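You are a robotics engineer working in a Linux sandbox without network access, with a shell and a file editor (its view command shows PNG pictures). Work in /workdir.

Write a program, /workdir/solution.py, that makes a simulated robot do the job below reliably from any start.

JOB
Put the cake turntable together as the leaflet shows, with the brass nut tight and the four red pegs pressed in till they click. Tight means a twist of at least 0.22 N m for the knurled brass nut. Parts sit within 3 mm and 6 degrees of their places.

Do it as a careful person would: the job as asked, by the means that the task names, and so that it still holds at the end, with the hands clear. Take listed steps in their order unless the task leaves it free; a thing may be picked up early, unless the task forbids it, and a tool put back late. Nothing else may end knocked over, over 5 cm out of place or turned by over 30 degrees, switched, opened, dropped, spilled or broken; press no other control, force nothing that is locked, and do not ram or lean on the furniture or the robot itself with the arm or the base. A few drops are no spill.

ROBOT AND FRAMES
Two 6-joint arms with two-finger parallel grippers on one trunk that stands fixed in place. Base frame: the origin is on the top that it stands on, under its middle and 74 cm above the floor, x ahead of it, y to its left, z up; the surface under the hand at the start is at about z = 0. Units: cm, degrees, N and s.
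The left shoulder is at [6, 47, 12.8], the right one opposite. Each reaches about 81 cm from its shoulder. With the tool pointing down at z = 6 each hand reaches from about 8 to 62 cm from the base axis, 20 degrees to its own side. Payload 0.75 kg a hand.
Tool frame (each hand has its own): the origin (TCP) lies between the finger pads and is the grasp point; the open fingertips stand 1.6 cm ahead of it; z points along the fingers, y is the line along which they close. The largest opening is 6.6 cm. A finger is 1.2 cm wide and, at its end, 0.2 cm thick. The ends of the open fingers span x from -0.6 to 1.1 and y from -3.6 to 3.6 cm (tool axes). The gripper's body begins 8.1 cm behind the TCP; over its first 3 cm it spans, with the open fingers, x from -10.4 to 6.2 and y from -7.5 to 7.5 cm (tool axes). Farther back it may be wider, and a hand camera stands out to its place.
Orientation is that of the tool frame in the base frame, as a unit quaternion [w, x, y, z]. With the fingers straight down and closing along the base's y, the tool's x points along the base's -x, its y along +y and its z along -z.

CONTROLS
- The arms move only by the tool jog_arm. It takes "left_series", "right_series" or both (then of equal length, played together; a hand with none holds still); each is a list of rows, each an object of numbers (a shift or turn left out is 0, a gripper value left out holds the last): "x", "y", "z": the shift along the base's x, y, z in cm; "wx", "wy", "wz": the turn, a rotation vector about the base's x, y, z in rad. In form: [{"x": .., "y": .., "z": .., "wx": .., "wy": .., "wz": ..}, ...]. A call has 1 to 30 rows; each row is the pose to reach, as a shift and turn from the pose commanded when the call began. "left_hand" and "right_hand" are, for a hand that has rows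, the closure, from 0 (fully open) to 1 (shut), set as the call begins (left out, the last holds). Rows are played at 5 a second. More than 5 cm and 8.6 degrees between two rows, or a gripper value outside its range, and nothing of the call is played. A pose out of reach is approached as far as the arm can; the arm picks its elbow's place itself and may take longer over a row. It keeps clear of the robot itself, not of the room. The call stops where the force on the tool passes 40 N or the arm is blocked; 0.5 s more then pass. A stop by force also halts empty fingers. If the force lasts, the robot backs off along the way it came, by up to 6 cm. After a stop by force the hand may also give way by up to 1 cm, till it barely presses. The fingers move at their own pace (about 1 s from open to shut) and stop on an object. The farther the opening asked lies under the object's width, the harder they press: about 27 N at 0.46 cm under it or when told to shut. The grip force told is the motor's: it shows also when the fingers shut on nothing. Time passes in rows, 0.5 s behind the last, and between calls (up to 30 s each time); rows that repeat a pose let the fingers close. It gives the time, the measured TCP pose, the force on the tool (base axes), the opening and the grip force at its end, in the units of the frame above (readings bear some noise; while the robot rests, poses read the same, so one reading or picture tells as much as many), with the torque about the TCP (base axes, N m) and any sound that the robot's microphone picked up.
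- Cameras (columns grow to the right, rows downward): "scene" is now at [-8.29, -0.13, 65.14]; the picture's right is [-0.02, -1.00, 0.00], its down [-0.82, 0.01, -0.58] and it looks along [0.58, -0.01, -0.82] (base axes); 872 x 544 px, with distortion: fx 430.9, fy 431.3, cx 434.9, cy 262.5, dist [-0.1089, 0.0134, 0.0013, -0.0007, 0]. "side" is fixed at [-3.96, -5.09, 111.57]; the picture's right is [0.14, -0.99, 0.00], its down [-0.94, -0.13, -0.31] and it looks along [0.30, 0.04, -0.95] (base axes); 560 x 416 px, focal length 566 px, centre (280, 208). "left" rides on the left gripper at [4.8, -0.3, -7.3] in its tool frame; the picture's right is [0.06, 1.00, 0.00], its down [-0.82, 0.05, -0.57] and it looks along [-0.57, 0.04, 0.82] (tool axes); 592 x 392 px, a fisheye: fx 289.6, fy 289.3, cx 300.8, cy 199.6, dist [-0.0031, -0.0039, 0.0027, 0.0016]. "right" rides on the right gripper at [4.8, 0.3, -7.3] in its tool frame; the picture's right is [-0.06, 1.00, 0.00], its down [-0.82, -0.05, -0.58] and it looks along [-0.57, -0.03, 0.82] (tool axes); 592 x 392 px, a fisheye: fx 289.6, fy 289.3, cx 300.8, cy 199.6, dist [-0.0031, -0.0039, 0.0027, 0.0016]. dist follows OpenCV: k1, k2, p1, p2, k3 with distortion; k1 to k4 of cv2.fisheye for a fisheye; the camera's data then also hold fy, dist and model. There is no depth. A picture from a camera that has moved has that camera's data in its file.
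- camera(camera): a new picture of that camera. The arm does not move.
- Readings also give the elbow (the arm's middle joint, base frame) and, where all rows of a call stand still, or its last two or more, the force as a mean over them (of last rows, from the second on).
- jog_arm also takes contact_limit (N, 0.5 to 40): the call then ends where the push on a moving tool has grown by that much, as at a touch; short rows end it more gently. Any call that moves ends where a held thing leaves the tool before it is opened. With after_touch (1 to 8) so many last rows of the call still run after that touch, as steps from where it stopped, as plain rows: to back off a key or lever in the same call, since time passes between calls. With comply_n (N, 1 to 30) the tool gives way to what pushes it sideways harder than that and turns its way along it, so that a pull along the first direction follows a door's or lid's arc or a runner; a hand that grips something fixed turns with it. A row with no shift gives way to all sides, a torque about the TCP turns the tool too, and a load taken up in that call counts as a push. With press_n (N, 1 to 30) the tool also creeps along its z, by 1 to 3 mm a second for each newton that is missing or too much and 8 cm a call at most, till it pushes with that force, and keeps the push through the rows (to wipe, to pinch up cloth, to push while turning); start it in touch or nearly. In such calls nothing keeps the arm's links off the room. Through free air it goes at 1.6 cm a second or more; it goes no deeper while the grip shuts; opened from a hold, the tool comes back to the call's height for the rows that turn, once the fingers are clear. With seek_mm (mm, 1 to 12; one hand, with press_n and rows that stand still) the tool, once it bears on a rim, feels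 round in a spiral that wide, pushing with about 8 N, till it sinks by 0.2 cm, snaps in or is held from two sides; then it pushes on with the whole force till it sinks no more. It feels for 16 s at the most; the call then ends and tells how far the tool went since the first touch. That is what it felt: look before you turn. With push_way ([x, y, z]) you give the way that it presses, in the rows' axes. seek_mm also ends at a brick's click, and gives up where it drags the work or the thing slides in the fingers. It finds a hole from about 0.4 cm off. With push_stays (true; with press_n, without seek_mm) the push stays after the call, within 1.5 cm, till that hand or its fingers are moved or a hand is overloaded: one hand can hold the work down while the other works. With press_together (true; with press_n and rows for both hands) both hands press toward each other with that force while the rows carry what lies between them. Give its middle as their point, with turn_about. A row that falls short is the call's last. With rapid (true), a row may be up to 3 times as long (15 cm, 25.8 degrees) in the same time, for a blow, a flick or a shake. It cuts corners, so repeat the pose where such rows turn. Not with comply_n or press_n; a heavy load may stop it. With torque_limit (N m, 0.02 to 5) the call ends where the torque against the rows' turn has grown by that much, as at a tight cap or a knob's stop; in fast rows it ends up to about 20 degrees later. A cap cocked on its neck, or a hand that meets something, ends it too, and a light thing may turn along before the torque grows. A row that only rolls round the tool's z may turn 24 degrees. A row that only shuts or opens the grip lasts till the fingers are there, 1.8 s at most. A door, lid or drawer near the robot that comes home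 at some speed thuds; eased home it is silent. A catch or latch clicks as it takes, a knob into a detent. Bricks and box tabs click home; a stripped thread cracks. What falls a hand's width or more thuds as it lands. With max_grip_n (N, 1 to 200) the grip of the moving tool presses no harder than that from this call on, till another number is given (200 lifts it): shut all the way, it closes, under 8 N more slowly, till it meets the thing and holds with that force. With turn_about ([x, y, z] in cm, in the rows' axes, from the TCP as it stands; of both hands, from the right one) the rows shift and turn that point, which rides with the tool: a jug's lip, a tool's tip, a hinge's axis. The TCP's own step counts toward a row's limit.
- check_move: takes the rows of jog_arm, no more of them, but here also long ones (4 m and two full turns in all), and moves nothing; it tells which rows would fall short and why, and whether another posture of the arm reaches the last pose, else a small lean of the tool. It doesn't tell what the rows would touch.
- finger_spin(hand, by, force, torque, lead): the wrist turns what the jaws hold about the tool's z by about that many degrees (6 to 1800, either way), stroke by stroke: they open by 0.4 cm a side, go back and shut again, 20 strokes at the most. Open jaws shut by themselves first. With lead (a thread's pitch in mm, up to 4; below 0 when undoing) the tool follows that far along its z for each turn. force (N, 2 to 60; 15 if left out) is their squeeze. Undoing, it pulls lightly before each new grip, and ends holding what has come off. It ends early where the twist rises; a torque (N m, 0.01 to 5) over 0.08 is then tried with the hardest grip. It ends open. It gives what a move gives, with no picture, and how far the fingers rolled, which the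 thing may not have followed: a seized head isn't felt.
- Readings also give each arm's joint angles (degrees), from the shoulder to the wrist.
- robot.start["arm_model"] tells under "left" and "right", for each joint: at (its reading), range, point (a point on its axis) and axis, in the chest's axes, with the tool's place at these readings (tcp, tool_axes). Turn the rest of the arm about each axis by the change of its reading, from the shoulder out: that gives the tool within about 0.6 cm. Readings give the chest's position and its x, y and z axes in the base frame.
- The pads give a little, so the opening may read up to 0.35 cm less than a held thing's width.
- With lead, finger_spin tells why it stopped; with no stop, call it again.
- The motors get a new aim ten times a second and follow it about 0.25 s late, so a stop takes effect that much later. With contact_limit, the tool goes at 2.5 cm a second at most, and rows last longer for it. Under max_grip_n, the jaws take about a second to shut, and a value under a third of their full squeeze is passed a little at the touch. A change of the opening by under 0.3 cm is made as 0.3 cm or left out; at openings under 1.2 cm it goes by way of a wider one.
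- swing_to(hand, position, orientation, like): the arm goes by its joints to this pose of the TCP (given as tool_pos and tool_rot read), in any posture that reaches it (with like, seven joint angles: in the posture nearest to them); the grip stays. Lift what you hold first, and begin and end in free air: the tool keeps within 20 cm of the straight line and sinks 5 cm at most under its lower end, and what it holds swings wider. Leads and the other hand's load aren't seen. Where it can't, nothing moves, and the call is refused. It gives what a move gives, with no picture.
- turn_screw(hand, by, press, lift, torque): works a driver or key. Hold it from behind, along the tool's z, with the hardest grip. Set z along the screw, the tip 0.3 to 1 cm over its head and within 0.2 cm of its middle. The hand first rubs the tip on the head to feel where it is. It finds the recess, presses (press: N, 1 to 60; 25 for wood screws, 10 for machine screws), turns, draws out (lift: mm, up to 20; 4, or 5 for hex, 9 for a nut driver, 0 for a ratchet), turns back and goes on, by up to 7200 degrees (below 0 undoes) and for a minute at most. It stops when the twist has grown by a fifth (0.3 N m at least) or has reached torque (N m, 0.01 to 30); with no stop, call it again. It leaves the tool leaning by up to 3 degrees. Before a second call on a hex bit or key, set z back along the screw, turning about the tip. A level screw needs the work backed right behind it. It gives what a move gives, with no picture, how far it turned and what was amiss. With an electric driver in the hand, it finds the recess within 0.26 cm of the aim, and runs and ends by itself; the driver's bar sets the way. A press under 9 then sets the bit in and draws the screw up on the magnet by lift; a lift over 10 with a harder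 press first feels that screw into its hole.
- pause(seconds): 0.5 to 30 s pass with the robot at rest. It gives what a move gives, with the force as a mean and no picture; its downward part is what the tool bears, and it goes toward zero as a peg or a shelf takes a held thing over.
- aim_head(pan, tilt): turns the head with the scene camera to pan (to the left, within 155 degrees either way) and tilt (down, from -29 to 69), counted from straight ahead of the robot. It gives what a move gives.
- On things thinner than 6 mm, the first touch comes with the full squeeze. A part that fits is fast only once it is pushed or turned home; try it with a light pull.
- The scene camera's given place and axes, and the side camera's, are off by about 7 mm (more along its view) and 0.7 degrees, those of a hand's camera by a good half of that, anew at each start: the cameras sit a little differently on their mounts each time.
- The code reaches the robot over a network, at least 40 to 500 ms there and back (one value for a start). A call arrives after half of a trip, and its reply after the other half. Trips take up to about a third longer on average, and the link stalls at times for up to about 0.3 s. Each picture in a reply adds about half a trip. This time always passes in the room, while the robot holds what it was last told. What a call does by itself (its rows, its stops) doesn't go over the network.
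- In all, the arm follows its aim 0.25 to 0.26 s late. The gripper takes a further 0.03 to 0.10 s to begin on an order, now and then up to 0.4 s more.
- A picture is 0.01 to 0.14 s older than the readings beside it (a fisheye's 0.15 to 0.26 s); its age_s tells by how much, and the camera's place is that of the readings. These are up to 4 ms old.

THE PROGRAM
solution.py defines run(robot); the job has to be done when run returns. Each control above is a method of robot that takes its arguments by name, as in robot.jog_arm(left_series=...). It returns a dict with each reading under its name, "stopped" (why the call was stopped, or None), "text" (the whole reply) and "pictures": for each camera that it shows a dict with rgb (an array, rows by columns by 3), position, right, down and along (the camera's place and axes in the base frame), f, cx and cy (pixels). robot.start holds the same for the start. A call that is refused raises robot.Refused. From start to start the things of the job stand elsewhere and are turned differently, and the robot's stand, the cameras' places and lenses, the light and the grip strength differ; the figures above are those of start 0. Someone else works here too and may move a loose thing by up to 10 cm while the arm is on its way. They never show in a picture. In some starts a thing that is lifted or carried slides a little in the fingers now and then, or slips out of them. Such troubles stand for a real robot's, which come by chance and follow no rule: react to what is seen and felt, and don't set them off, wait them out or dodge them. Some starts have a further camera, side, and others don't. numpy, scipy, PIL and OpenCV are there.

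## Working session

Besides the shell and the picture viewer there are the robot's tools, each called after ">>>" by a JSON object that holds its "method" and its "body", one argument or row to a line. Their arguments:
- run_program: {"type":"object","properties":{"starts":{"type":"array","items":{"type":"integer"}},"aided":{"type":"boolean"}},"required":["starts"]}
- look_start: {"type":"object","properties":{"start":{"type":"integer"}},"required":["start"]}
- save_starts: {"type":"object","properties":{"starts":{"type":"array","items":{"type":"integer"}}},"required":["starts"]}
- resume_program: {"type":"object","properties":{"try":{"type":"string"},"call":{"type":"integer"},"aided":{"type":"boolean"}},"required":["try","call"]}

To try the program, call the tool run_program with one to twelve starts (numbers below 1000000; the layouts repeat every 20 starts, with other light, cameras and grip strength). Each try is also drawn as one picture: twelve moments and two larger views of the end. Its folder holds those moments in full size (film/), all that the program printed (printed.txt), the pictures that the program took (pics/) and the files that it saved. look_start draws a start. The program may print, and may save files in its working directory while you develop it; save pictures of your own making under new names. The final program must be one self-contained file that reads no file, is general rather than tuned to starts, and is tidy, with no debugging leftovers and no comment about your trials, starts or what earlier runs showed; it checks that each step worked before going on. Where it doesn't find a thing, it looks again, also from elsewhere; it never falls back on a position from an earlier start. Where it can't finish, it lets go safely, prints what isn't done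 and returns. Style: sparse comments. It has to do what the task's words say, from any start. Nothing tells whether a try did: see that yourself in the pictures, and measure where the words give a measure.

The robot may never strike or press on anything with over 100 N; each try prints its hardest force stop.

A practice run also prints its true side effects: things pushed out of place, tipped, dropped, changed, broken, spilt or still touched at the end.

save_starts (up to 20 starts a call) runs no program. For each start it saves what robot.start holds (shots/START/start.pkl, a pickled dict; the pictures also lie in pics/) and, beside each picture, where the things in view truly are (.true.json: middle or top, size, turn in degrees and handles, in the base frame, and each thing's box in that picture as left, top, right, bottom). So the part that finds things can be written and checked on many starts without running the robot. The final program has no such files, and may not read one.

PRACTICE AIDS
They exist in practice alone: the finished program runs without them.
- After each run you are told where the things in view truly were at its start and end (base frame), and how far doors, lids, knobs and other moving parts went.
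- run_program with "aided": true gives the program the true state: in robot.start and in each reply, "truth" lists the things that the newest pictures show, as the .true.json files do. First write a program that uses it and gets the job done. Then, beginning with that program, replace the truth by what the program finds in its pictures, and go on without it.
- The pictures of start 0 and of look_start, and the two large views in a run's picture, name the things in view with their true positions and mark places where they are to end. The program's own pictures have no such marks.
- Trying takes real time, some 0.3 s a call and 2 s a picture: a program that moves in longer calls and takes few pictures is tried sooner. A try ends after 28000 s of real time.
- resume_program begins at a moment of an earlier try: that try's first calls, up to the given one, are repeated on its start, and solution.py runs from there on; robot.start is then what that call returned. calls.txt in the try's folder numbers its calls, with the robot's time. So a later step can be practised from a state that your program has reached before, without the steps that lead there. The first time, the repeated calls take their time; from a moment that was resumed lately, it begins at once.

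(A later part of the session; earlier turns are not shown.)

```bash
cd /workdir; cat src/e_arm.py
```

```text
# The fingertips' middle in the tool frame.
TIP = frame((.42, 0, 1.6))
# A joint that moves rests this far (degrees) behind its aim, and sags by SAG.
PLAY = np.radians([.17, .85, .55, .15, .3, .3])
SAG = np.radians([0, 0, .6, 0, -.1, 0])
FULL_OPENING = 6.6
# N m for each degree that the last joint lags behind its aim.
WRIST_SPRING = .175
# The elbow may stand out this far to the right of the right shoulder, where the wall is.
ELBOW_ROOM = 9


class Chain:
    """Kinematics of one arm, from its shoulder to the fingertips' middle."""

    def __init__(self, start, side):
        model = start['arm_model'][side]
        points = np.array(model['point']) + start['chest position']
        self.shoulder, elbow, wrist = points[1], points[3], points[5]
        self.upper, self.fore = length(elbow - self.shoulder), length(wrist - elbow)
        self.hand = length(np.array(model['tcp']) + start['chest position'] - wrist)
        self.to_wrist = inverse(TIP)[:3, 3] - self.hand * Z

    def wrist(self, pose):
        return carry(pose, self.to_wrist)

    def slack(self, pose):
        return self.upper + self.fore - length(self.wrist(pose) - self.shoulder)

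    def cramped(self, pose):
        """Whether the folded arm would swing its elbow too far out to the right."""
        waist, lift = self.solve(pose, np.zeros(6))[:2]
        return self.shoulder[1] < 0 and (6.5 - self.upper * np.sin(lift)) * np.sin(waist) + 4 * np.cos(waist) > ELBOW_ROOM

    def forward(self, q):
        waist = spin(q[0] * Z)
        fore = waist @ spin((q[1] + q[2]) * Y)
        wrist = self.shoulder + self.upper * (waist @ spin(q[1] * Y))[:, 2] + self.fore * fore[:, 2]
        rotation = fore @ spin(q[3] * Z) @ spin(q[4] * Y) @ spin(q[5] * Z)
        return frame(wrist - rotation @ self.to_wrist, rotation)

    def solve(self, pose, near):
        way = self.wrist(pose) - self.shoulder
        cosine = (way @ way - self.upper ** 2 - self.fore ** 2) / (2 * self.upper * self.fore)
        elbow = np.arccos(np.clip(cosine, -1, 1))
        waist = np.arctan2(way[1], way[0])
        lift = (np.arctan2(length(way[:2]), way[2])
                - np.arctan2(self.fore * np.sin(elbow), self.upper + self.fore * np.cos(elbow)))
        rest = (spin(waist * Z) @ spin((lift + elbow) * Y)).T @ pose[:3, :3]
        options = [np.array([waist, lift, elbow, np.arctan2(s * rest[1, 2], s * rest[0, 2]),
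                             s * np.arccos(np.clip(rest[2, 2], -1, 1)), np.arctan2(s * rest[2, 1], -s * rest[2, 0])])
                   for s in SIDES]
        return min(options, key=lambda q: abs(q[3] - near[3]) + abs(q[4] - near[4]))

    def jacobian(self, q):
        pose = self.forward(q)
        return np.stack([difference(self.forward(q + 1e-5 * e), pose) / 1e-5 for e in np.eye(6)], 1)


class Arm:
    """One arm with its camera. Poses are those of the fingertips' middle, corrected by what it has seen."""

    def __init__(self, robot, side):
        self.robot, self.side = robot, side
        self.chain = Chain(robot.start, side)
        self.joints, self.sounds = np.radians([0, 0, 0, 0, 90, 0]), []
        self.take(robot.start)
        self.lag = -SAG
        self.offsets, self.doubt = np.zeros(6), np.eye(6) * np.radians(1.5) ** 2
        view = View(robot.start['pictures'][side])
        self.rays = view.rays()
        self.mount = inverse(self.chain.forward(self.joints)) @ view.pose
        self.last_measured = self.joints
        self.seen, self.scene_shift = {}, None
        self.partner = self.part = self.held = self.picked = self.origin = None

    def take(self, reply):
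        w, x, y, z = reply[self.side + '_tool_rot']
        tool = frame(reply[self.side + '_tool_pos'], Rotation.from_quat([x, y, z, w]).as_matrix())
        self.joints = self.chain.solve(tool @ TIP, self.joints)
        self.opening = reply[self.side + '_opening']
        self.force = np.array(reply[self.side + '_contact_force'])
        self.twist = reply[self.side + '_wrist_torque'][2]
        self.sounds.append(str(reply.get('heard')))
        return reply

    def creep(self, reply):
        """Follows an idle arm, whose joints go on creeping toward their aim."""
        aim = self.joints + self.lag
        self.take(reply)
        self.lag = aim - self.joints

    @property
    def pose(self):
        return self.chain.forward(self.joints + self.offsets)

    def solve(self, pose, near=None):
        return self.chain.solve(pose, self.joints if near is None else near) - self.offsets

    def reaches(self, pose, slack=.8):
        q = self.chain.solve(pose, np.radians([0, 0, 0, 0, 90, 0])) - self.offsets
        elbow, _, bend, roll = np.degrees(q[2:])
        return self.chain.slack(pose) > slack and elbow < 153 and 20 < bend < 121 and abs(roll) < 166 and not self.chain.cramped(pose)

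    def within_reach(self, pose, slack=.6):
        """The pose, leant about the fingertips as far as it takes to reach it."""
        axis = unit(np.cross(pose[:3, 3] - self.chain.shoulder, Z))
        for _ in range(90):
            outward = (self.chain.slack(pose) < slack) - int(self.chain.cramped(pose))
            if not outward:
                break
            pose = frame(pose[:3, 3], turn(axis, .5 * outward) @ pose[:3, :3])
        return pose

    def lean_for(self, place, heading, least, usual=25, slack=4):
        """The lean nearest to least that leaves the arm neither straight nor cramped; None if there is none."""
        for lean in range(least, -36, -5) if self.chain.cramped(leaning(place, heading, least)) else range(least, 36, 5):
            if self.reaches(leaning(place, heading, lean), slack if lean < usual else 1):
                return lean
        return None

    def heading(self, place):
        way = place[:2] - self.chain.shoulder[:2]
        return float(np.degrees(np.arctan2(way[1], way[0])))

    def play(self, aims, opening=None, free=True, **options):
        """Plays rows of joint aims and keeps track of how far the joints lag behind them."""
        origin = self.chain.forward(self.joints + self.lag) @ inverse(TIP)
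        changes = [difference(self.chain.forward(aim) @ inverse(TIP), origin) for aim in aims]
        options[self.side + '_series'] = [dict(zip(('x', 'y', 'z', 'wx', 'wy', 'wz'), map(float, c))) for c in changes]
        if opening is not None:
            options[self.side + '_hand'] = float(np.clip(1 - opening / FULL_OPENING, 0, 1))
        before = expected = self.joints
        for aim in aims:
            expected = np.clip(expected, aim + SAG - PLAY, aim + SAG + PLAY)
        reply = self.take(self.robot.jog_arm(**options))
        went = self.joints - before
        self.partner.creep(reply)
        if reply['stopped'] or 'press_n' in options:
            self.lag = np.sign(went) * PLAY - SAG
        elif free:
            slipped = (abs(expected - before) < 1e-6) & (abs(went) > np.radians(.25))
            self.lag = np.where(slipped, np.sign(went) * PLAY - SAG, aims[-1] - expected)
        else:
            self.lag = aims[-1] - self.joints
        return reply

    def route(self, start, goal, near, step):
        """Joint rows along which the fingertips run straight and the hand rolls the way its joint allows."""
        roll = self.solve(goal, near)[5] - near[5]
        swing = rotvec(goal[:3, :3] @ spin(-roll * Z) @ start[:3, :3].T)
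        way, angle = goal[:3, 3] - start[:3, 3], length(swing + roll * start[:3, 2])
        count = int(np.ceil(max(length(way) / step, np.degrees(angle) / min(6.5, 3 * step), 1)))
        shares = np.arange(1, count + 1) / count
        if count > 2:
            shares = np.r_[.35 / count, shares[:-1], 1 - .3 / count, 1]
        rows = []
        for share in shares:
            pose = frame(start[:3, 3] + share * way, spin(share * swing) @ start[:3, :3] @ spin(share * roll * Z))
            near = self.solve(self.within_reach(pose, .4), near)
            rows.append(near)
        return rows

    def move(self, *goals, step=3.2, opening=None, free=True, **options):
        rows, start = [self.joints], self.pose
        for goal in goals:
            rows += self.route(start, goal, rows[-1], step)
            start = goal
        while len(rows) > 1:
            batch, rows = rows[:25], rows[24:]
            aims, lag, anchor = [], self.lag, batch[0]
            for row in batch[1:]:
                going = abs(row - anchor) > np.radians(.08)
                lag = np.where(going, np.sign(row - anchor) * PLAY - SAG, lag)
                anchor = np.where(going, row, anchor)
                aims.append(anchor + lag)
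            aims = self.spaced(aims)
            for first in range(0, len(aims), 30):
                if self.play(aims[first:first + 30], opening, free, **options)['stopped']:
                    return False
        return True

    def travel(self, goal, clear, **options):
        """Goes to a pose by way of a height that is clear of everything."""
        ends = (self.pose, goal) if gap(self.pose, goal) > 2.5 else ()
        above = [self.within_reach(shifted(end, (clear - end[2, 3]) * Z)) for end in ends if end[2, 3] < clear - .3]
        if not self.move(*above, goal, **options):
            raise Failed(f'the {self.side} arm was stopped on its way')

    def spaced(self, aims):
        """The aims with rows put in wherever a step would be too long for the robot."""
        rows = [self.joints + self.lag]
        for aim in aims:
            change = difference(self.chain.forward(aim), self.chain.forward(rows[-1]))
            count = int(np.ceil(max(length(change[:3]) / 4.5, np.degrees(length(change[3:])) / 8.2, 1)))
            rows += list(np.linspace(rows[-1], aim, count + 1)[1:])
        return rows[1:]

    def correct(self, goal, tolerance, point=(0, 0, 0), pace=1.0, **options):
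        """One short move of a point that rides with the hand; joints that would have to unstick are spared."""
        across, up, degrees = tolerance
        scale = 1 / np.r_[across, across, up, np.radians([degrees] * 3)]
        miss = difference(goal @ frame(point), self.pose @ frame(point))
        jacobian = self.chain.jacobian(self.joints + self.offsets)
        jacobian[:3] += np.cross(jacobian[3:].T, self.pose[:3, :3] @ point).T
        jacobian *= scale[:, None]
        choices = []
        for used in itertools.product((False, True), repeat=6):
            used = np.array(used)
            columns = jacobian * used
            change = np.linalg.solve(columns.T @ columns + np.eye(6) / np.radians(4) ** 2, columns.T @ (miss * scale))
            lag = np.where(used, np.sign(change) * PLAY - SAG, self.lag)
            risk = (np.radians(.03) * used + .15 * abs(lag - self.lag)) * length(jacobian.T)
            choices.append((np.sum((miss * scale - jacobian @ change) ** 2) + np.sum(risk ** 2), change, lag))
        _, change, lag = min(choices[1:], key=lambda choice: choice[0])
        count = min(int(length(miss[:3]) / pace) + 1, 20)
        shares = np.r_[np.arange(1, count + 1) / count, 1]
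        return self.play(self.spaced([self.joints + lag + share * change for share in shares]), **options)

    def settle(self, goal, tolerance=(.06, .2, 1.5), point=(0, 0, 0), tries=6):
        """Corrects till the point is within tolerance: cm across, cm in height, degrees."""
        for attempt in range(tries + 1):
            miss = difference(goal @ frame(point), self.pose @ frame(point))
            if np.all(np.array([length(miss[:2]), abs(miss[2]), np.degrees(length(miss[3:]))]) < tolerance):
                return True
            if attempt == tries or self.correct(goal, tolerance, point)['stopped']:
                return False

    def grip(self, opening, rows=2, **options):
        self.play([self.joints + self.lag] * rows, opening, free=False, **options)
        return self.opening

    def sink(self, goal, point, pace=.4):
        """Goes down to a goal without leaning on what is in the way; tells how far above it the hand stays."""
        self.correct(goal, (.05, .15, 2.5), point, pace, free=False)
        return float((carry(self.pose, point) - carry(goal, point))[2])

    def press(self, force, rows=2, **options):
        return self.play([self.joints + self.lag] * rows, press_n=force, push_way=[0, 0, -1], **options)

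    def roll(self, to, pace, **options):
        """Turns the last joint alone to an angle, by pace degrees a row."""
        aim = self.joints + self.lag
        change = np.radians(to) - aim[5]
        count = int(np.ceil(abs(np.degrees(change)) / pace))
        aims = [aim + change * (k + 1) / count * np.eye(6)[5] for k in range(count)]
        for first in range(0, count, 30):
            if self.play(aims[first:first + 30], free=False, **options)['stopped']:
                return False
        return True

    def tighten(self, twist):
        """Winds the last joint up in small steps till it bears a twist; False if the thing keeps turning."""
        for _ in range(8):
            if self.twist > twist:
                break
            self.roll(np.degrees(self.joints + self.lag)[5] + np.clip((twist + .04 - self.twist) / WRIST_SPRING, .4, 5), 1.5)
            say('tighten', np.degrees(self.joints[5]), self.twist)  #dev
        self.lag[5] = np.radians(self.twist / WRIST_SPRING)
        return self.twist > twist

    def haul(self, shift):
        """Drags what the hand holds across the table, leading it by as much as it takes and easing its weight."""
        goal = self.pose[:3, 3] + shift
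        for _ in range(int(length(shift)) + 8):
            miss = (goal - self.pose[:3, 3]) * [1, 1, 0]
            if miss @ unit(shift) < .3 or self.opening < .5:
                break
            lift = .4 * Z * (self.force[2] > -5 and self.pose[2, 3] < goal[2] + .4)
            change = self.solve(shifted(self.pose, miss * min(1, 1.2 / length(miss)) + lift)) - self.joints
            if self.play([self.joints + self.lag + share * change for share in (.33, .67, 1)], free=False)['stopped']:
                break
            say('haul', goal - self.pose[:3, 3], self.force, self.opening)  #dev
        self.relax()

    def relax(self):
        """Takes the aim back to where the hand is, so that it stops pushing."""
        aim = self.joints + np.clip(self.lag + SAG, -.5 * PLAY, .5 * PLAY) - SAG
        self.play(self.spaced([aim]), free=False)

    def look(self):
        view = View(self.robot.camera(camera=self.side)['pictures'][self.side])
        view.joints = self.joints + self.offsets
        view.number = _SPY[0].pictures  #dev
        view.hand = self.chain.forward(view.joints)
        view.pose = view.hand @ self.mount
        view.blind[(self.rays[..., 2] < np.cos(np.radians(60))) | self.finger_mask()] = 1
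        return view

    def finger_mask(self):
        eye, mask = self.mount[:3, 3], False
        for s in SIDES:
            near, far = (np.array([x, s * (self.opening / 2 - .1), .04]) for x in (.57, -.5))
            inside = np.array([-.3, s * (self.opening / 2 + .6), -2.5]) - eye

            def within(point, way):
                normal = np.cross(point - eye, way)
                return self.rays @ (np.sign(normal @ inside) * normal @ self.mount[:3, :3]).astype(np.float32) > 0

            mask |= (within(near, far - near) & within(far, (-.367, s * .104, -1))
                     & (within(near, (.22, s * .457, -1)) | within(np.array([1.6, 0, -4]), Y)))
        return mask

    def calibrate(self):
        """Finds where the camera truly sits, from the open fingers' outline."""
        view = View(self.robot.camera(camera=self.side)['pictures'][self.side])
        view.pose = self.mount
        fingers = finger_shape(self.opening)
        fit = view.search(lambda eye: fingers, frame(), (1.3, 1.0, 1.6), (1, 1, 1, .3, .3, .5), tries=6)
        if fit.good(.7):
            self.mount = inverse(fit.pose) @ self.mount
        return fit.good(.7)

    def measure(self, view, shape, guess, span=0.0, yaws=(0,)):
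        """Fits a thing that lies level at the guess's height, and corrects the joints' offsets by it."""
        guess = upright(guess[:3, 3], yaw_of(guess))
        jacobian = self.chain.jacobian(view.joints)
        lever = guess[:3, 3] - view.hand[:3, 3]
        rows = np.vstack([jacobian[2] + np.cross(jacobian[3:].T, lever)[:, 2], jacobian[3:5]])
        drift = np.radians(.05) + .008 * length((view.joints - self.last_measured)[:5])
        doubt = self.doubt + np.eye(6) * drift ** 2
        before = rows @ doubt @ rows.T + np.diag([.15, np.radians(.4), np.radians(.4)]) ** 2
        up, roll, pitch = np.sqrt(np.diag(before))
        spread = (span + .5, span + .5, up, np.degrees(roll), np.degrees(pitch), 3 + span + np.ptp(yaws))
        fit = view.search(shape, guess, (span, span, min(1.5 * up, 2)), spread, yaws) if span else view.refine(shape, guess, spread)
        if fit.good():
            gain = doubt @ rows.T @ np.linalg.inv(before)
            change = -gain @ difference(fit.pose, guess)[2:5]
            known = np.linalg.inv(np.linalg.inv(before) + np.linalg.inv(fit.doubt[2:5, 2:5]) - np.diag(1 / np.diag(before)))
            self.doubt = doubt - gain @ (before - known) @ gain.T
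            self.offsets, view.joints = self.offsets + change, view.joints + change
            self.last_measured = view.joints
            correction = self.chain.forward(view.joints) @ inverse(view.hand)
            view.hand, view.pose, fit.pose = correction @ view.hand, correction @ view.pose, correction @ fit.pose
        return fit

    def inspect(self, view, shape, held, spread, span):
        """Fits a thing between the fingers, in the hand's frame."""
        close = copy.copy(view)
        close.pose = self.mount
        return close.search(shape, held, span, spread)

    def holds(self, part):
        return -.25 - .06 * part.width < self.opening + .1 - part.width < .3

    def heard(self, sound):
        return any(sound in heard for heard in self.sounds)
```

```bash
cd /workdir; grep -n "fit_peg" runs/030_start101/said.txt | head -8; awk '/===== fit_peg/{c++} c>=1 && c<=6' runs/030_start101/said.txt | cut -c1-200 | head -130
```

```text
314:[424 590s] ===== fit_peg
336:[449 623s] ===== fit_peg
356:[464 637s] ===== fit_peg
377:[484 663s] ===== fit_peg
392:[499 678s] ===== fit_peg
414:[519 697s] ===== fit_peg
425:[532 721s] ===== fit_peg
435:[546 750s] ===== fit_peg
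[424 590s] ===== fit_peg
[427 597s] left stand [23.73 26.65  3.03] rv[-0.1  0.  -1. ] 183 0.98 [-0.   0.9 -2.2  1.  -0.9 -1. ]
[428 599s] miss [ 0.01 -0.15  0.12 -0.4  -0.21 -0.11]
[429 599s] left stand [23.67 26.52  3.18] rv[ 0.3  0.2 -1.1] 82 0.96 [-0.   0.7 -1.6  0.8 -1.5 -1. ]
[430 600s] miss [ 0.01  0.11 -0.1   0.29  0.21 -0.35]
[431 600s] left stand [23.62 26.33  3.12] rv[ 0.   0.  -1.8] 92 1.0 [-0.   0.7 -1.5  0.8 -1.5 -1. ]
[433 604s] width peg 1.74 [-0.31  0.   -0.71] rv[ -67.5 -146.4   12.1]
[435 608s] held [-0.12  0.03 -0.18  0.   -0.25 -0.  ] 25 0.96 1.63
[435 608s] marks [-0.   -0.03 -0.    0.   -0.    0.25] 32 1.0
[435 608s] left platter [39.89  5.28 11.28] rv[ 0.  -0.1 12.5] 170 0.93 [-0.   0.1 -1.6  0.4 -1.4 -1.1]
[435 608s] detail [-0.01 -0.04] 28 1.0
[435 608s] to go [ 0.07  0.8  -2.36]
[437 609s] held [-0.12  0.03 -0.18 -0.01 -0.22  0.  ] 25 0.96 1.63
[437 609s] marks [ 0.02 -0.02 -0.   -0.01 -0.    0.24] 18 0.94
[437 609s] left platter [40.11  5.52 11.7 ] rv[ 0.  -0.2 12.7] 148 0.91 [-0.   0.5 -1.4  0.3 -1.7 -1.1]
[437 609s] detail [-0.02 -0.04] 10 1.0
[437 609s] to go [ 0.09  0.18 -1.14]
[443 615s] settled [ 0.08 -0.02 -0.95]
[444 616s] sunk [ 0.01  0.05 -0.42] [ 7.5 -6.5  0.5]
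[445 618s] press 12 [-0.32  0.26 -0.3 ] [ 4.  -3.5 12.4]
[446 620s] press 16 [-0.56  0.46 -0.33] [ 2.7 -1.1 16.5]
[448 621s] TROUBLE the peg did not go in
[449 623s] ===== fit_peg
[451 624s] held [-0.12  0.03 -0.19 -0.01 -0.26  0.  ] 25 1.0 1.63
[451 624s] marks [ 0.03 -0.02  0.   -0.03  0.03 -3.03] 12 1.0
[451 624s] left platter [40.1   4.96 11.48] rv[0.6 0.4 9.8] 135 0.92 [-0.   0.9 -1.6  0.3 -2.2 -1.2]
[451 624s] detail [0. 0.] 0 0.0
[451 624s] to go [ 0.19 -0.56 -1.19]
[453 625s] held [-0.12  0.03 -0.19 -0.01 -0.27  0.  ] 25 1.0 1.63
[453 625s] marks [-0.   -0.03 -0.    0.   -0.   -0.76] 28 1.0
[453 625s] left platter [40.2   4.98 11.35] rv[-0.1 -0.1  9.1] 156 0.92 [-0.   0.9 -1.6  0.3 -2.2 -1.2]
[453 625s] detail [-0.01 -0.05] 21 1.0
[453 625s] to go [ 0.14 -0.12 -2.09]
[457 629s] settled [-0.   -0.03 -0.78]
[458 630s] sunk [ 0.04 -0.05 -0.5 ] [-7.2  6.3  2.6]
[459 632s] press 12 [-0.28  0.24 -0.1 ] [ 3.8 -2.6 15. ]
   # 460 jog_arm ['heard: snap']
[460 634s] press 16 [-0.37  0.35  0.19] [ 2.6 -1.8 18.7]
[464 637s] marks [ 0.01 -0.02 -0.    0.   -0.   -1.78] 29 0.79
[464 637s] left platter [40.1  4.8 11.3] rv[-0.   0.   7.3] 166 0.91 [-0.   0.9 -1.6  0.4 -2.2 -1.2]
[464 637s] sits [ 0.05 -0.08 -0.08 -0.08 -0.03 -0.  ] 54 1.0
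[464 637s] [([42.8, 10.5, 11.6], -87.0, 1)] [([38.8, 5.2, 9.9], -83.0, 0)] [([38.8, 5.4, 5.7], -82.0, 0)]
[464 637s] ===== fit_peg
[466 641s] left stand [24.13 26.22  2.96] rv[-0.4 -0.1 -0.8] 186 1.0 [-0.   1.6 -2.8  0.9 -1.  -1.2]
[467 644s] miss [0.12 0.05 0.18 0.24 0.07 0.21]
[468 644s] left stand [24.06 26.    3.21] rv[ 0.   0.1 -1.5] 100 0.95 [-0.   1.7 -2.5  0.9 -1.3 -1. ]
[469 645s] miss [ 0.14  0.05 -0.13 -0.12 -0.23 -0.23]
[471 646s] left stand [24.03 26.    3.19] rv[ 0.1  0.2 -1.8] 97 0.94 [-0.   1.8 -2.3  1.  -1.6 -0.9]
[473 649s] width peg 1.63 [-0.27  0.   -1.04] rv[ -67.7 -146.5   11.6]
[475 653s] held [-0.03  0.03  0.06 -0.04 -0.18  0.01] 25 1.0 1.63
[475 653s] marks [ 0.02 -0.01  0.    0.    0.   -0.78] 16 1.0
[475 653s] left platter [40.16  4.69 11.25] rv[-0.  -0.1  6.7] 195 0.79 [-0.   0.8 -2.4  0.7 -1.3 -0.9]
[475 653s] detail [ 0.03 -0.02] 28 1.0
[475 653s] to go [ 0.54  0.02 -2.86]
[477 654s] held [-0.02  0.04  0.03 -0.01 -0.24  0.  ] 25 0.92 1.63
[477 654s] marks [ 0.03 -0.02  0.    0.    0.    0.13] 12 1.0
[477 654s] left platter [40.47  4.75 11.5 ] rv[ 0.  -0.2  6.9] 183 0.67 [-0.   1.  -2.3  0.5 -1.4 -1. ]
[477 654s] detail [ 0.04 -0.03] 12 1.0
[477 654s] to go [ 0.24 -0.06 -1.61]
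[479 656s] settled [-0.01 -0.   -1.  ]
[480 658s] sunk [-0.12 -0.03 -0.75] [-5.3  7.1  9.3]
[481 660s] press 12 [-0.23  0.13 -0.74] [-3.1  3.  16.3]
[483 661s] TROUBLE the peg did not go in
[484 663s] ===== fit_peg
[486 664s] held [-0.03  0.03  0.05 -0.05 -0.17  0.02] 25 1.0 1.63
[486 664s] marks [ 0.01 -0.03  0.   -0.   -0.   -1.42] 32 1.0
[486 664s] left platter [40.14  4.6  11.55] rv[-0.   0.   5.5] 198 0.76 [-0.   1.3 -2.3  0.5 -1.5 -1. ]
[486 664s] detail [ 0.02 -0.03] 28 1.0
[486 664s] to go [-0.26 -0.06 -2.31]
[488 665s] held [-0.03  0.03  0.05 -0.02 -0.18  0.01] 25 1.0 1.63
[488 665s] marks [ 0.03 -0.01  0.    0.    0.    0.23] 28 1.0
[488 665s] left platter [40.02  4.62 11.3 ] rv[ 0.2 -0.1  5.8] 193 0.78 [-0.   1.3 -2.3  0.5 -1.5 -1. ]
[488 665s] detail [ 0.03 -0.01] 28 1.0
[488 665s] to go [-0.07 -0.01 -2.17]
[494 671s] settled [ 0.05 -0.05 -0.95]
[495 673s] sunk [-0.01  0.07 -0.76] [ 3.8 -6.5  4.3]
[496 674s] press 12 [-0.15  0.29 -0.76] [ 0.5 -0.4 13.8]
[498 676s] TROUBLE the peg did not go in
[499 678s] ===== fit_peg
[501 678s] held [-0.03  0.03  0.05 -0.03 -0.24  0.01] 25 0.96 1.63
[501 678s] marks [ 0.04 -0.02  0.    0.    0.   -0.46] 20 1.0
[501 678s] left platter [40.36  4.52 11.46] rv[0.6 0.4 5.3] 185 0.75 [-0.   1.5 -2.4  0.5 -1.8 -1.1]
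[501 678s] detail [ 0.04 -0.03] 18 1.0
[501 678s] to go [ 0.15  0.   -1.7 ]
[503 680s] held [-0.03  0.03  0.05 -0.04 -0.21  0.01] 25 1.0 1.63
[503 680s] marks [ 0.03 -0.01  0.   -0.   -0.   -0.02] 26 1.0
[503 680s] left platter [40.34  4.55 11.49] rv[-0.1 -0.1  5.3] 189 0.79 [-0.   1.6 -2.4  0.5 -1.8 -1.1]
[503 680s] detail [ 0.03 -0.01] 28 1.0
[503 680s] to go [-0.03  0.07 -2.  ]
[509 686s] settled [-0.12  0.19 -1.32]
[512 688s] held [-0.03  0.03  0.05 -0.04 -0.24  0.01] 25 1.0 1.63
[512 688s] marks [ 0.04 -0.    0.    0.    0.    0.04] 23 1.0
[512 688s] left platter [40.25  4.55 11.18] rv[ 0.  -0.   5.4] 189 0.76 [-0.   1.5 -2.4  0.5 -1.8 -1.1]
[512 688s] detail [ 0.05 -0.01] 22 1.0
[512 688s] to go [ 0.03 -0.09 -1.9 ]
[514 690s] settled [ 0.02  0.   -0.95]
[515 692s] sunk [-0.15  0.11 -0.46] [ 1.  -1.6 10.3]
[516 693s] press 12 [-0.16  0.18 -0.37] [-1.   0.4 14.6]
   # 517 jog_arm ['heard: snap']
[518 695s] TROUBLE the peg did not go in
[519 697s] ===== fit_peg
[521 698s] held [-0.02  0.03  0.04  0.01 -0.12 -0.  ] 25 1.0 1.63
[521 698s] marks [  0.02  -0.02   0.     0.01   0.05 -14.73] 28 0.29
[521 698s] left platter [42.17  5.33 11.29] rv[ 0.2 -0.1  5.4] 53 0.43 [-0.   1.5 -2.4  0.5 -1.8 -1.1]
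   # 522 jog_arm ['heard: pop']
[523 702s] scene platter [ 12.17 -56.39  11.22] rv[  0.1   0.1 -37.5] 57 0.32 set()
[525 705s] scene platter [35.3   8.49 11.06] rv[ -0.3   0.4 -47.4] 196 0.3 set()
[527 709s] scene platter [35.22  7.89 11.26] rv[ -0.1   0.2 -45.9] 196 0.28 set()
[528 709s] scene platter [34.22  7.88 11.35] rv[ 0.2  0.1 36.8] 196 0.36 set()
[531 718s] scene platter [34.33 15.09 11.3 ] rv[  0.    0.  -20.4] 113 0.27 set()
[531 718s] TROUBLE the platter is not to be seen
```

```bash
cd /workdir; cat t8.py; grep -n -B14 -A6 "left the hand" runs/030_start100/said.txt | cut -c1-170; echo ------; grep -n -A45 "===== fit_nut" runs/030_start109/said.txt | cut -c1-220 | head -70
```

```text
import glob,re,collections
C=collections.Counter()
for d in sorted(glob.glob('runs/02[4-9]*')):
    L=open(d+'/said.txt').read().split('\n');seq=[];snap=False
    for l in L+['====']:
        if 'heard: snap' in l: snap=True
        m=re.search(r'\] press (\d+)',l)
        if m: seq.append(m[1])
        if '====' in l and seq: C[(seq[-1],snap)]+=1;seq=[];snap=False
print(C)
148-[170 269s] to go [-0.06 -0.01 -2.66]
149-[172 272s] settled [ 0.03 -0.03 -2.54]
150-[174 276s] down 0.73 [-0.05  0.02 -0.73] [3.5 6.4 8.9]
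151-[178 280s] right base [37.39  2.18  7.37] rv[ 0.  -0.1  1.5] 139 0.95 [-0.   0.1 -0.  -1.4 -2.6  0.6]
152-[178 280s] sits [0.01 0.04 0.03 0.02 0.   0.1 ] 52 1.0
153-[178 280s] [([36.4, -4.9, 7.1], -88.0, 0)]
154-[178 280s] ===== fit_roller
155-[180 285s] right rack [ 25.01 -20.67   3.8 ] rv[-0.  -0.   0.6] 384 0.98 [-0.   0.1  0.  -1.2 -2.6  0.6]
156-[181 288s] miss [ 0.09 -0.    0.09  0.11 -0.25 -0.28]
157-[182 288s] right rack [ 24.99 -20.62   3.8 ] rv[ 0.  -0.   0.8] 366 0.96 [-0.   0.1  0.  -1.2 -2.5  0.6]
158-[183 291s] miss [ 0.06 -0.07 -0.07  0.04  0.1   0.11]
159-[184 291s] right rack [ 24.98 -20.59   3.77] rv[ 0.  -0.   0.8] 357 0.96 [-0.   0.1 -0.  -1.2 -2.4  0.7]
160-   # 186 jog_arm ['stopped in row 6 (right hand): the held thing left the tool']
161-[186 295s] width roller 0.0 [ 0.06 -0.    0.78] rv[ 0.  0. 90.]
162:[186 295s] TROUBLE the roller left the hand
163-[187 297s] LOST roller 0.0
164-[187 297s] ===== fit_roller
165-[189 298s] right rack [ 24.95 -20.66   3.77] rv[ 0.1 -0.   0.7] 384 0.97 [-0.   0.1 -0.1 -1.2 -2.4  0.7]
166-[190 301s] miss [ 0.21  0.01  0.49  0.39 -1.02 -0.71]
167-[191 301s] right rack [ 25.04 -20.59   3.8 ] rv[0.  0.  0.6] 366 0.97 [-0.   0.1 -0.1 -1.2 -2.4  0.8]
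168-[192 303s] miss [ 0.06  0.01 -0.04  0.14 -0.2   0.04]
------
185:[230 307s] ===== fit_nut
186-[233 314s] left nut [25.    2.94  2.6 ] rv[-0.   0.1  0.2] 102 0.82 [ 0.  -0.3 -0.2  0.9  0.8 -1.7]
187-[234 317s] miss [ 0.09 -0.15  0.21  0.    0.08  0.09]
188-[235 317s] left nut [25.13  2.7   2.7 ] rv[0.1 0.2 0.3] 100 0.71 [ 0.  -0.  -0.4  1.1  0.4 -1.8]
189-[236 319s] miss [ 0.09  0.03 -0.12 -0.19 -0.03  0.29]
190-[237 319s] left nut [25.23  2.71  2.59] rv[-0.   0.2  0.3] 99 0.75 [ 0.  -0.  -0.5  1.4  0.3 -2. ]
191-[239 322s] width nut 4.45 [-0.35  0.   -0.76] rv[ -10.7 -179.5   -0.6]
192-[241 326s] slid [-0.03 -0.02 -0.12 -0.41 -2.2   0.04] 83 0.66
193-[241 326s] held [-0.02 -0.02 -0.15 -0.22 -0.77 -0.  ] 83 0.63 4.45
194-[241 326s] left cover [37.8   4.04  7.64] rv[-0.1 -0.3  0.7] 163 0.8 [ 0.  -0.2 -0.2  0.9  0.8 -1.8]
195-[241 326s] to go [-0.03  0.32 -3.38]
196-[243 328s] slid [-0.04 -0.02 -0.09 -0.78 -1.55  0.08] 84 0.73
197-[243 328s] held [-0.03 -0.01 -0.13 -0.15 -0.34 -0.  ] 83 0.67 4.45
198-[243 328s] left cover [37.7   4.05  7.63] rv[ 0.  -0.3  0.7] 164 0.8 [ 0.  -0.3 -0.1  0.7  1.  -1.7]
199-[243 328s] to go [ 0.07  0.04 -1.99]
200-[248 333s] settled [-0.07 -0.01 -1.72]
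201-[250 336s] slid [-0.   -0.02 -0.16 -0.94  1.89  0.03] 81 0.62
202-[250 336s] held [-0.05  0.02 -0.06  0.03  0.32  0.  ] 84 0.57 4.4
203-[250 336s] left cover [37.67  3.8   7.7 ] rv[ 0.4 -0.2  1.5] 156 0.76 [ 0.  -0.3 -0.2  0.4  0.9 -1.8]
204-[250 336s] nut sunk 0.97 [-0.01  0.21  3.04] [([37.8, 3.8, 10.0], -135.0, 0)] [([37.8, 3.8, 5.7], -90.0, 0)]
205-[252 339s] TROUBLE the nut did not go in
206:[253 340s] ===== fit_nut
207-[255 341s] slid [-0.07  0.03 -0.03  0.87 -0.94  0.01] 85 0.71
208-[255 341s] held [-0.01 -0.01 -0.1  -0.13  0.25  0.  ] 82 0.65 4.4
209-[255 341s] left cover [37.62  3.84  7.71] rv[0.1 0.  0.6] 157 0.81 [ 0.  -0.2 -0.2  0.4  0.8 -1.8]
210-[255 341s] to go [-0.14  0.05 -4.35]
211-[257 344s] slid [-0.03 -0.01 -0.12 -0.78  1.02 -0.09] 81 0.75
212-[257 344s] held [-0.03  0.01 -0.09 -0.04  0.15  0.  ] 82 0.72 4.4
213-[257 344s] left cover [37.69  3.78  7.68] rv[ 0.3 -0.2  1.4] 166 0.73 [ 0.  -0.2 -0.2  0.3  0.8 -1.8]
214-[257 344s] to go [-0.02 -0.13 -1.39]
215-[262 350s] settled [ 0.03  0.04 -1.68]
216-[264 352s] slid [-0.27 -0.    0.07  0.74 20.26 -0.16] 75 0.69
217-[264 352s] held [0. 0. 0. 0. 0. 0.] 75 0.69 4.35
218-[272 366s] TROUBLE the nut had slid in the fingers
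219:[272 366s] ===== fit_nut
220-[274 368s] left nut [25.07  2.72  2.65] rv[0.1 0.1 0.3] 102 0.77 [ 0.  -0.2 -0.1  0.4  0.6 -1.7]
221-[275 371s] miss [ 0.08 -0.06  0.01  0.04  0.45 -0.35]
222-[276 371s] left nut [24.13 -0.64  2.65] rv[0.2 0.1 0.8] 88 0.8 [ 0.  -0.2 -0.1  0.4  0.4 -1.8]
223-[278 373s] left nut [23.95 -0.65  2.53] rv[-0.1 -0.   0.8] 102 0.89 [ 0.  -0.4 -0.1  0.5  0.6 -1.8]
224-[279 376s] miss [-0.04 -0.1   0.04  0.1  -0.29 -0.13]
225-[280 376s] left nut [24.13 -0.66  2.67] rv[0.  0.3 0.8] 101 0.74 [ 0.  -0.2 -0.1  0.7  0.4 -1.8]
226-[281 378s] miss [ 0.01 -0.04  0.22 -0.01  0.26  0.22]
227-[283 379s] left nut [24.19 -0.67  2.6 ] rv[-0.   0.2  0.7] 99 0.8 [ 0.  -0.2 -0.1  0.9  0.4 -1.8]
228-[285 382s] width nut 4.35 [-0.37  0.   -0.88] rv[ -11.  -179.6   -0.8]
229-[287 386s] slid [ 0.01 -0.03  0.04 -1.54 -0.39 -0.02] 83 0.72
230-[287 386s] held [ 0.01 -0.01  0.04 -0.35 -0.31 -0.  ] 83 0.69 4.35
231-[287 386s] left cover [37.71  3.99  7.65] rv[-0.1 -0.2  0.5] 164 0.79 [ 0.  -0.3  0.   0.7  0.7 -1.8]
232-[287 386s] to go [-0.2   0.25 -3.32]
233-[289 388s] held [ 0.02  0.    0.02 -0.05 -0.12 -0.  ] 82 0.79 4.35
234-[289 388s] left cover [37.62  4.03  7.6 ] rv[-0.  -0.2  0.8] 166 0.73 [ 0.  -0.4 -0.   0.6  0.9 -1.8]
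235-[289 388s] to go [ 0.22  0.18 -2.02]
236-[294 393s] settled [ 0.08 -0.08 -1.58]
237-[297 395s] held [ 0.01  0.    0.03 -0.06  0.07  0.  ] 82 0.76 4.33
238-[297 395s] left cover [37.83  4.03  7.66] rv[-0.1  0.3  0.7] 170 0.71 [ 0.  -0.4 -0.1  0.7  0.8 -1.8]
239-[297 395s] to go [ 0.12 -0.07 -1.46]
240-[299 398s] settled [-0.02 -0.04 -1.41]
241-[301 400s] held [-0.03  0.03  0.11  0.28  0.61 -0.  ] 81 0.78 4.33
242-[301 400s] left cover [37.71  3.84  7.72] rv[ 0.4 -0.3  1.6] 159 0.74 [ 0.  -0.4 -0.1  0.6  0.8 -2. ]
243-[301 400s] nut sunk 1.48 [ 0.4  -0.1   3.53] [([38.3, 3.5, 10.5], -130.0, 0)] [([37.8, 3.8, 5.7], -90.0, 0)]
244-[303 404s] TROUBLE the nut did not go in
245:[304 405s] ===== fit_nut
246-[306 406s] slid [-0.02 -0.02  0.08 -0.98  1.74  0.03] 80 0.68
247-[306 406s] held [-0.02  0.    0.1   0.05  0.38  0.  ] 82 0.73 4.33
248-[306 406s] left cover [37.62  3.99  7.67] rv[-0.1  0.   0.9] 164 0.76 [ 0.  -0.4 -0.1  0.6  0.8 -2. ]
249-[306 406s] to go [-0.14  0.04 -3.61]
250-[308 408s] slid [-0.03 -0.01  0.07 -0.68  2.47 -0.06] 80 0.76
251-[308 408s] held [-0.04  0.03  0.12  0.16  0.65  0.  ] 82 0.73 4.33
252-[308 408s] left cover [37.68  4.    7.69] rv[-0.1 -0.1  0.9] 172 0.72 [ 0.  -0.3 -0.   0.6  0.8 -2. ]
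253-[308 408s] to go [ 0.08  0.09 -1.54]
254-[311 412s] settled [-0.01 -0.04 -1.67]
```

```bash
cd /workdir; grep -n -B12 -A3 "TROUBLE" runs/030_start101/said.txt | cut -c1-170 | head -75
```

```text
23-[27 36s] left rack [ 23.31 -20.74   3.76] rv[-0.2 -0.  -1.4] 320 0.74 [-0.  -0.6  0.  -0.2 -2.   0.2]
24-[28 38s] miss [ 0.08 -0.17  0.35  0.03 -0.22 -0.3 ]
25-[29 38s] left rack [ 23.38 -20.77   3.92] rv[ 0.   0.1 -1.4] 287 0.72 [-0.  -0.2  0.1  0.  -2.1  0.1]
26-[30 39s] miss [-0.04 -0.01 -0.37 -0.13 -0.   -0.29]
27-[32 40s] left rack [ 23.45 -20.88   3.87] rv[ 0.1  0.  -1.4] 251 0.72 [ 0.  -0.1  0.   0.  -2.2  0. ]
28-[34 44s] width roller 1.29 [-0.08 -0.    0.57] rv[ 0.  0. 90.]
29-[36 47s] held [ 0.11  0.02 -0.06  0.45  0.    0.4 ] 56 0.93 1.29
30-[36 47s] left base [39.38  5.47  7.23] rv[-0.2 -0.   7.6] 143 0.96 [-0.  -0.9 -0.2  0.  -1.8 -0.2]
31-[36 47s] to go [-0.17  0.23 -5.46]
32-[38 49s] held [ 0.11  0.02 -0.07  0.12 -0.   -0.1 ] 56 0.88 1.29
33-[38 49s] left base [38.83  5.02  7.64] rv[-0.2  0.3  7.5] 85 0.54 [-0.  -0.9 -0.2  0.  -1.8 -0.2]
34-[40 54s] scene base [39.57  5.5   7.6 ] rv[ 0.  -0.   8.9] 380 0.98 set()
35:[40 54s] TROUBLE the base was not where it had been
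36-[41 56s] ===== fit_roller
37-[43 60s] held [ 0.11  0.02 -0.08  0.35 -0.    0.24] 55 0.95 1.29
38-[43 60s] left base [39.48  5.42  7.65] rv[0.1 0.1 7.7] 116 0.89 [-0.  -0.5 -0.3  0.  -2.  -0.3]
39-[43 60s] to go [ 0.11 -0.56 -3.37]
40-[45 62s] held [ 0.12 -0.01 -0.13  0.71 -0.    0.92] 55 0.91 1.29
41-[45 62s] left base [39.47  5.18  7.44] rv[0.2 0.1 7.5] 101 0.9 [-0.  -0.4 -0.3 -0.  -2.1 -0.3]
42-[45 62s] to go [ 0.1  -0.28 -2.24]
43-[47 64s] settled [-0.03 -0.04 -2.28]
44-[49 67s] down 1.1 [-0.05 -0.1  -1.1 ] [-3.7  4.3  8.8]
45:[51 70s] TROUBLE the roller did not go in
46-[52 71s] ===== fit_roller
47-[54 72s] held [ 0.09  0.02 -0.05  0.37 -0.    0.18] 56 0.88 1.29
48-[54 72s] left base [39.66  5.67  7.66] rv[-0.3  0.2  7.8] 105 0.9 [ 0.  -0.3 -0.   0.1 -2.1  0. ]
--
261-[330 457s] held [-0.23  0.03 -0.16  0.04  1.84 -0.01] 68 0.81 1.07
262-[330 457s] left cover [39.82  5.15  7.73] rv[-0.1  0.   6.8] 174 0.77 [-0.   0.8 -1.5  0.1 -1.4  0.3]
263-[330 457s] detail [0.   0.02] 23 1.0
264-[330 457s] to go [-0.07  0.26 -3.47]
265-[336 464s] settled [ 0.07  0.05 -2.96]
266-[339 465s] held [-0.24  0.03 -0.15  0.13  1.3  -0.04] 67 0.88 1.07
267-[339 465s] left cover [39.69  5.18  7.49] rv[0.3 0.2 7.1] 177 0.81 [-0.   0.7 -1.6  0.1 -1.5  0.3]
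268-[339 465s] detail [0.01 0.01] 26 1.0
269-[339 465s] to go [-0.19  0.09 -3.98]
270-[345 472s] settled [-0.03  0.07 -2.65]
271-[346 474s] insert 2.43 1.78 [-0.08  0.02 -1.78] [ 2.5 -3.1  3.9]
272-[347 476s] inserted [-0.17  0.1  -0.84] [0.3 0.6 7. ]
273:[349 479s] TROUBLE the spindle did not go in
274-[350 480s] ===== fit_spindle
275-[352 481s] held [-0.28  0.03 -0.1   0.36 -1.45 -0.09] 67 0.96 1.07
276-[352 481s] left cover [40.    5.18  7.82] rv[0.3 0.5 6.7] 184 0.79 [-0.   0.9 -1.8  0.2 -1.8  0.3]
--
323-[435 608s] left platter [39.89  5.28 11.28] rv[ 0.  -0.1 12.5] 170 0.93 [-0.   0.1 -1.6  0.4 -1.4 -1.1]
324-[435 608s] detail [-0.01 -0.04] 28 1.0
325-[435 608s] to go [ 0.07  0.8  -2.36]
326-[437 609s] held [-0.12  0.03 -0.18 -0.01 -0.22  0.  ] 25 0.96 1.63
327-[437 609s] marks [ 0.02 -0.02 -0.   -0.01 -0.    0.24] 18 0.94
328-[437 609s] left platter [40.11  5.52 11.7 ] rv[ 0.  -0.2 12.7] 148 0.91 [-0.   0.5 -1.4  0.3 -1.7 -1.1]
329-[437 609s] detail [-0.02 -0.04] 10 1.0
330-[437 609s] to go [ 0.09  0.18 -1.14]
331-[443 615s] settled [ 0.08 -0.02 -0.95]
332-[444 616s] sunk [ 0.01  0.05 -0.42] [ 7.5 -6.5  0.5]
333-[445 618s] press 12 [-0.32  0.26 -0.3 ] [ 4.  -3.5 12.4]
334-[446 620s] press 16 [-0.56  0.46 -0.33] [ 2.7 -1.1 16.5]
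335:[448 621s] TROUBLE the peg did not go in
336-[449 623s] ===== fit_peg
337-[451 624s] held [-0.12  0.03 -0.19 -0.01 -0.26  0.  ] 25 1.0 1.63
338-[451 624s] marks [ 0.03 -0.02  0.   -0.03  0.03 -3.03] 12 1.0
--
364-[475 653s] marks [ 0.02 -0.01  0.    0.    0.   -0.78] 16 1.0
365-[475 653s] left platter [40.16  4.69 11.25] rv[-0.  -0.1  6.7] 195 0.79 [-0.   0.8 -2.4  0.7 -1.3 -0.9]
366-[475 653s] detail [ 0.03 -0.02] 28 1.0
367-[475 653s] to go [ 0.54  0.02 -2.86]
368-[477 654s] held [-0.02  0.04  0.03 -0.01 -0.24  0.  ] 25 0.92 1.63
369-[477 654s] marks [ 0.03 -0.02  0.    0.    0.    0.13] 12 1.0
370-[477 654s] left platter [40.47  4.75 11.5 ] rv[ 0.  -0.2  6.9] 183 0.67 [-0.   1.  -2.3  0.5 -1.4 -1. ]
371-[477 654s] detail [ 0.04 -0.03] 12 1.0
372-[477 654s] to go [ 0.24 -0.06 -1.61]
373-[479 656s] settled [-0.01 -0.   -1.  ]
374-[480 658s] sunk [-0.12 -0.03 -0.75] [-5.3  7.1  9.3]
375-[481 660s] press 12 [-0.23  0.13 -0.74] [-3.1  3.  16.3]
376:[483 661s] TROUBLE the peg did not go in
377-[484 663s] ===== fit_peg
```

```bash
cd /workdir; grep -h "nut sunk" runs/02[5-9]*/said.txt runs/030*/said.txt | cut -c1-150; sed -n 1,91p src/a_geometry.py | grep -v "^$" | head -5; sed -n 1,60p src/c_shapes.py
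```

```text
[245 341s] nut sunk 0.79
[249 448s] nut sunk 0.98
[259 357s] nut sunk 0.88
[251 315s] nut sunk 0.96
[235 389s] nut sunk 0.91
[252 354s] nut sunk 0.92
[295 481s] nut sunk 1.05
[268 356s] nut sunk 0.83
[245 317s] nut sunk 0.87
[257 451s] nut sunk 0.86 [-0.02  0.1   3.04] [([40.5, 5.6, 10.0], -111.0, 0)] [([40.5, 5.6, 5.7], -80.0, 0)]
[247 394s] nut sunk 0.87 [-0.02  0.05  3.06] [([39.5, 4.9, 10.0], -123.0, 0)] [([39.5, 4.9, 5.7], -81.0, 0)]
[288 418s] nut sunk 0.52 [-0.05 -0.04  4.14] [([36.5, 1.9, 10.1], -93.0, 19)] [([36.4, 2.0, 5.7], -82.0, 0)]
[290 412s] nut sunk 1.39 [ 0.08 -0.11  3.59] [([39.5, 5.1, 10.5], -124.0, 2)] [([39.4, 5.3, 5.7], -80.0, 0)]
[276 378s] nut sunk 0.92 [-0.06  0.05  3.07] [([37.2, 3.0, 10.0], -108.0, 0)] [([37.2, 3.0, 5.7], -90.0, 0)]
[342 560s] nut sunk 0.74 [-0.06  0.09  3.08] [([38.1, 3.5, 10.0], -125.0, 0)] [([38.1, 3.5, 5.7], -85.0, 0)]
[271 431s] nut sunk 0.82 [-0.09  0.02  3.09] [([39.3, 4.5, 10.0], -112.0, 0)] [([39.3, 4.5, 5.7], -82.0, 0)]
[267 362s] nut sunk 0.93 [-0.05  0.12  3.07] [([37.2, 3.0, 10.0], -110.0, 0)] [([37.2, 3.0, 5.7], -90.0, 0)]
[288 391s] nut sunk 0.89 [-0.03  0.09  3.03] [([36.3, 2.5, 10.0], -94.0, 0)] [([36.3, 2.5, 5.7], -88.0, 0)]
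[310 520s] nut sunk 0.93 [-0.02  0.09  3.09] [([38.7, 5.5, 10.0], -110.0, 0)] [([38.7, 5.5, 5.7], -81.0, 0)]
[290 388s] nut sunk 0.91 [-0.03  0.05  3.1 ] [([39.0, 5.2, 10.0], -104.0, 0)] [([39.0, 5.2, 5.7], -83.0, 0)]
[369 485s] nut sunk 0.87 [-0.03  0.07  3.05] [([39.3, 5.4, 10.0], -87.0, 0)] [([39.3, 5.4, 5.7], -82.0, 0)]
[260 410s] nut sunk 0.95 [-0.    0.1   3.03] [([36.3, 2.4, 10.0], -94.0, 0)] [([36.3, 2.4, 5.7], -89.0, 0)]
[268 351s] nut sunk 1.15 [0.17 0.08 3.24] [([38.9, 5.3, 10.2], -108.0, 1)] [([38.8, 5.3, 5.7], -81.0, 0)]
[254 387s] nut sunk 0.93 [-0.05  0.08  3.06] [([39.3, 5.1, 10.0], -106.0, 0)] [([39.3, 5.1, 5.7], -82.0, 0)]
[236 340s] nut sunk 0.92 [-0.01  0.08  3.06] [([37.2, 3.0, 10.0], -72.0, 0)] [([37.2, 3.0, 5.7], -90.0, 0)]
[234 362s] nut sunk 0.95 [ 0.08 -0.17  2.61] [([39.6, 5.2, 10.0], -109.0, 0)] [([39.6, 5.2, 5.7], -81.0, 0)]
[245 347s] nut sunk 0.88 [-0.02  0.1   3.06] [([40.4, 5.9, 10.0], -110.0, 0)] [([40.4, 5.9, 5.7], -80.0, 0)]
[245 329s] nut sunk 0.93 [-0.05  0.09  3.08] [([37.2, 3.0, 10.0], -75.0, 0)] [([37.2, 3.0, 5.7], -90.0, 0)]
[271 360s] nut sunk 1.27 [-0.06  0.14  3.05] [([39.6, 6.3, 10.0], -109.0, 0)] [([39.6, 6.3, 5.7], -80.0, 0)]
[242 391s] nut sunk 0.94 [-0.06  0.05  3.07] [([38.8, 7.2, 10.0], -121.0, 0)] [([38.8, 7.2, 5.7], -86.0, 0)]
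[250 336s] nut sunk 0.97 [-0.01  0.21  3.04] [([37.8, 3.8, 10.0], -135.0, 0)] [([37.8, 3.8, 5.7], -90.0, 0)]
[301 400s] nut sunk 1.48 [ 0.4  -0.1   3.53] [([38.3, 3.5, 10.5], -130.0, 0)] [([37.8, 3.8, 5.7], -90.0, 0)]
[313 414s] nut sunk 0.84 [-0.05  0.08  3.05] [([37.8, 3.8, 10.0], -129.0, 0)] [([37.8, 3.8, 5.7], -90.0, 0)]
[278 413s] nut sunk 1.19 [0.07 0.   3.46] [([40.0, 6.2, 10.3], -106.0, 2)] [([39.9, 6.3, 5.7], -81.0, 0)]
"""Assembles the cake turntable: base, eight rollers, cover, nut, spindle, platter, four pegs."""
import copy
import itertools
import cv2
import numpy as np


# Sizes in cm. A part's frame lies in its top face; a roller's in its middle, x along the axle.
MAT = 1.4
BASE_TOP, BASE_RADIUS, POCKET_RING, POST = 7.4, 9.7, 7.37, 2.43
POST_RADIUS, POST_BORE = 1.4, .615
RACK_TOP, RACK_PITCH, AXLE_DEPTH = 3.8, 4.7, .3
STAND_TOP, STAND_PITCH = 3.05, 4.6
COVER_PLATE, HUB_RADIUS, HUB = .28, 2.58, 1.1
NUT_RADIUS, NUT_BORE, NUT = 2.22, 1.48, 1.2
PLATTER_RADIUS, PLATTER, SLAB, PEG_RING, PLATTER_TOP = 11.0, 2.6, .6, 6.66, 11.3
CIRCLES = (2.5, 5.0, 8.226, 10.036)
PEG_RADIUS, PEG_HEAD, PEG = .9, 1.45, 2.2
SPINDLE_RADIUS, SPINDLE, SPINDLE_TOP = .6, 3.8, 3.8
AXLE_ALONG_X = frame(rotation=turn(Y, 90))


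def pocket_edges(cue):
    parts = [line((-.75, t * 1.806, 0), (.75, t * 1.806, 0), 4, t * Y, cue) for t in SIDES]
    parts += [line((s * 1.604, -.28, 0), (s * 1.604, .28, 0), 2, s * X, cue) for s in SIDES]
    for s, t in itertools.product(SIDES, SIDES):
        parts.append(line((s * .827, t * .45, 0), (s * .827, t * 1.75, 0), 3, s * X, cue))
        parts.append(line((s * .92, t * .333, 0), (s * 1.55, t * .333, 0), 2, t * Y, cue))
    return np.vstack(parts)


def pocket(k):
    return upright((0, 0, 0), 45 * k) @ frame((POCKET_RING, 0, -AXLE_DEPTH))


def rack_slot(k):
    return frame((0, (3.5 - k) * RACK_PITCH, -AXLE_DEPTH))


def stand_slot(k):
    """Slot 0 holds the spindle, slots 1 to 4 the pegs."""
    return frame((0, (k - 2) * STAND_PITCH, PEG_HEAD if k else 2.55))


def peg_hole(k):
    return upright((0, 0, 0), 45 + 90 * k) @ frame((PEG_RING, 0, 0))


BASE_POCKETS = around(moved(pocket_edges(GREEN), frame((POCKET_RING, 0, 0))), 8)
RACK_POCKETS = np.vstack([moved(pocket_edges(WOOD), frame(rack_slot(k)[:3, 3] * Y)) for k in range(8)])
WINDOWS = around(np.vstack([line((POCKET_RING + s * .96, -1.7, 0), (POCKET_RING + s * .96, 1.7, 0), 5, s * X, DARK) for s in SIDES]
                           + [line((POCKET_RING - .8, t * 1.8, 0), (POCKET_RING + .8, t * 1.8, 0), 3, t * Y, DARK) for t in SIDES]), 8)


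def clear_of_rollers(edges, eye, seats):
    for seat in seats:
        edges = unhidden(edges, eye, 1.66, -.76, .76, seat @ AXLE_ALONG_X)
    return edges


def facing(edges, eye):
    """Which of a top face's edges show the wall below them."""
    return ((eye - edges[:, :3]) * edges[:, 6:9]).sum(1) < 0
```

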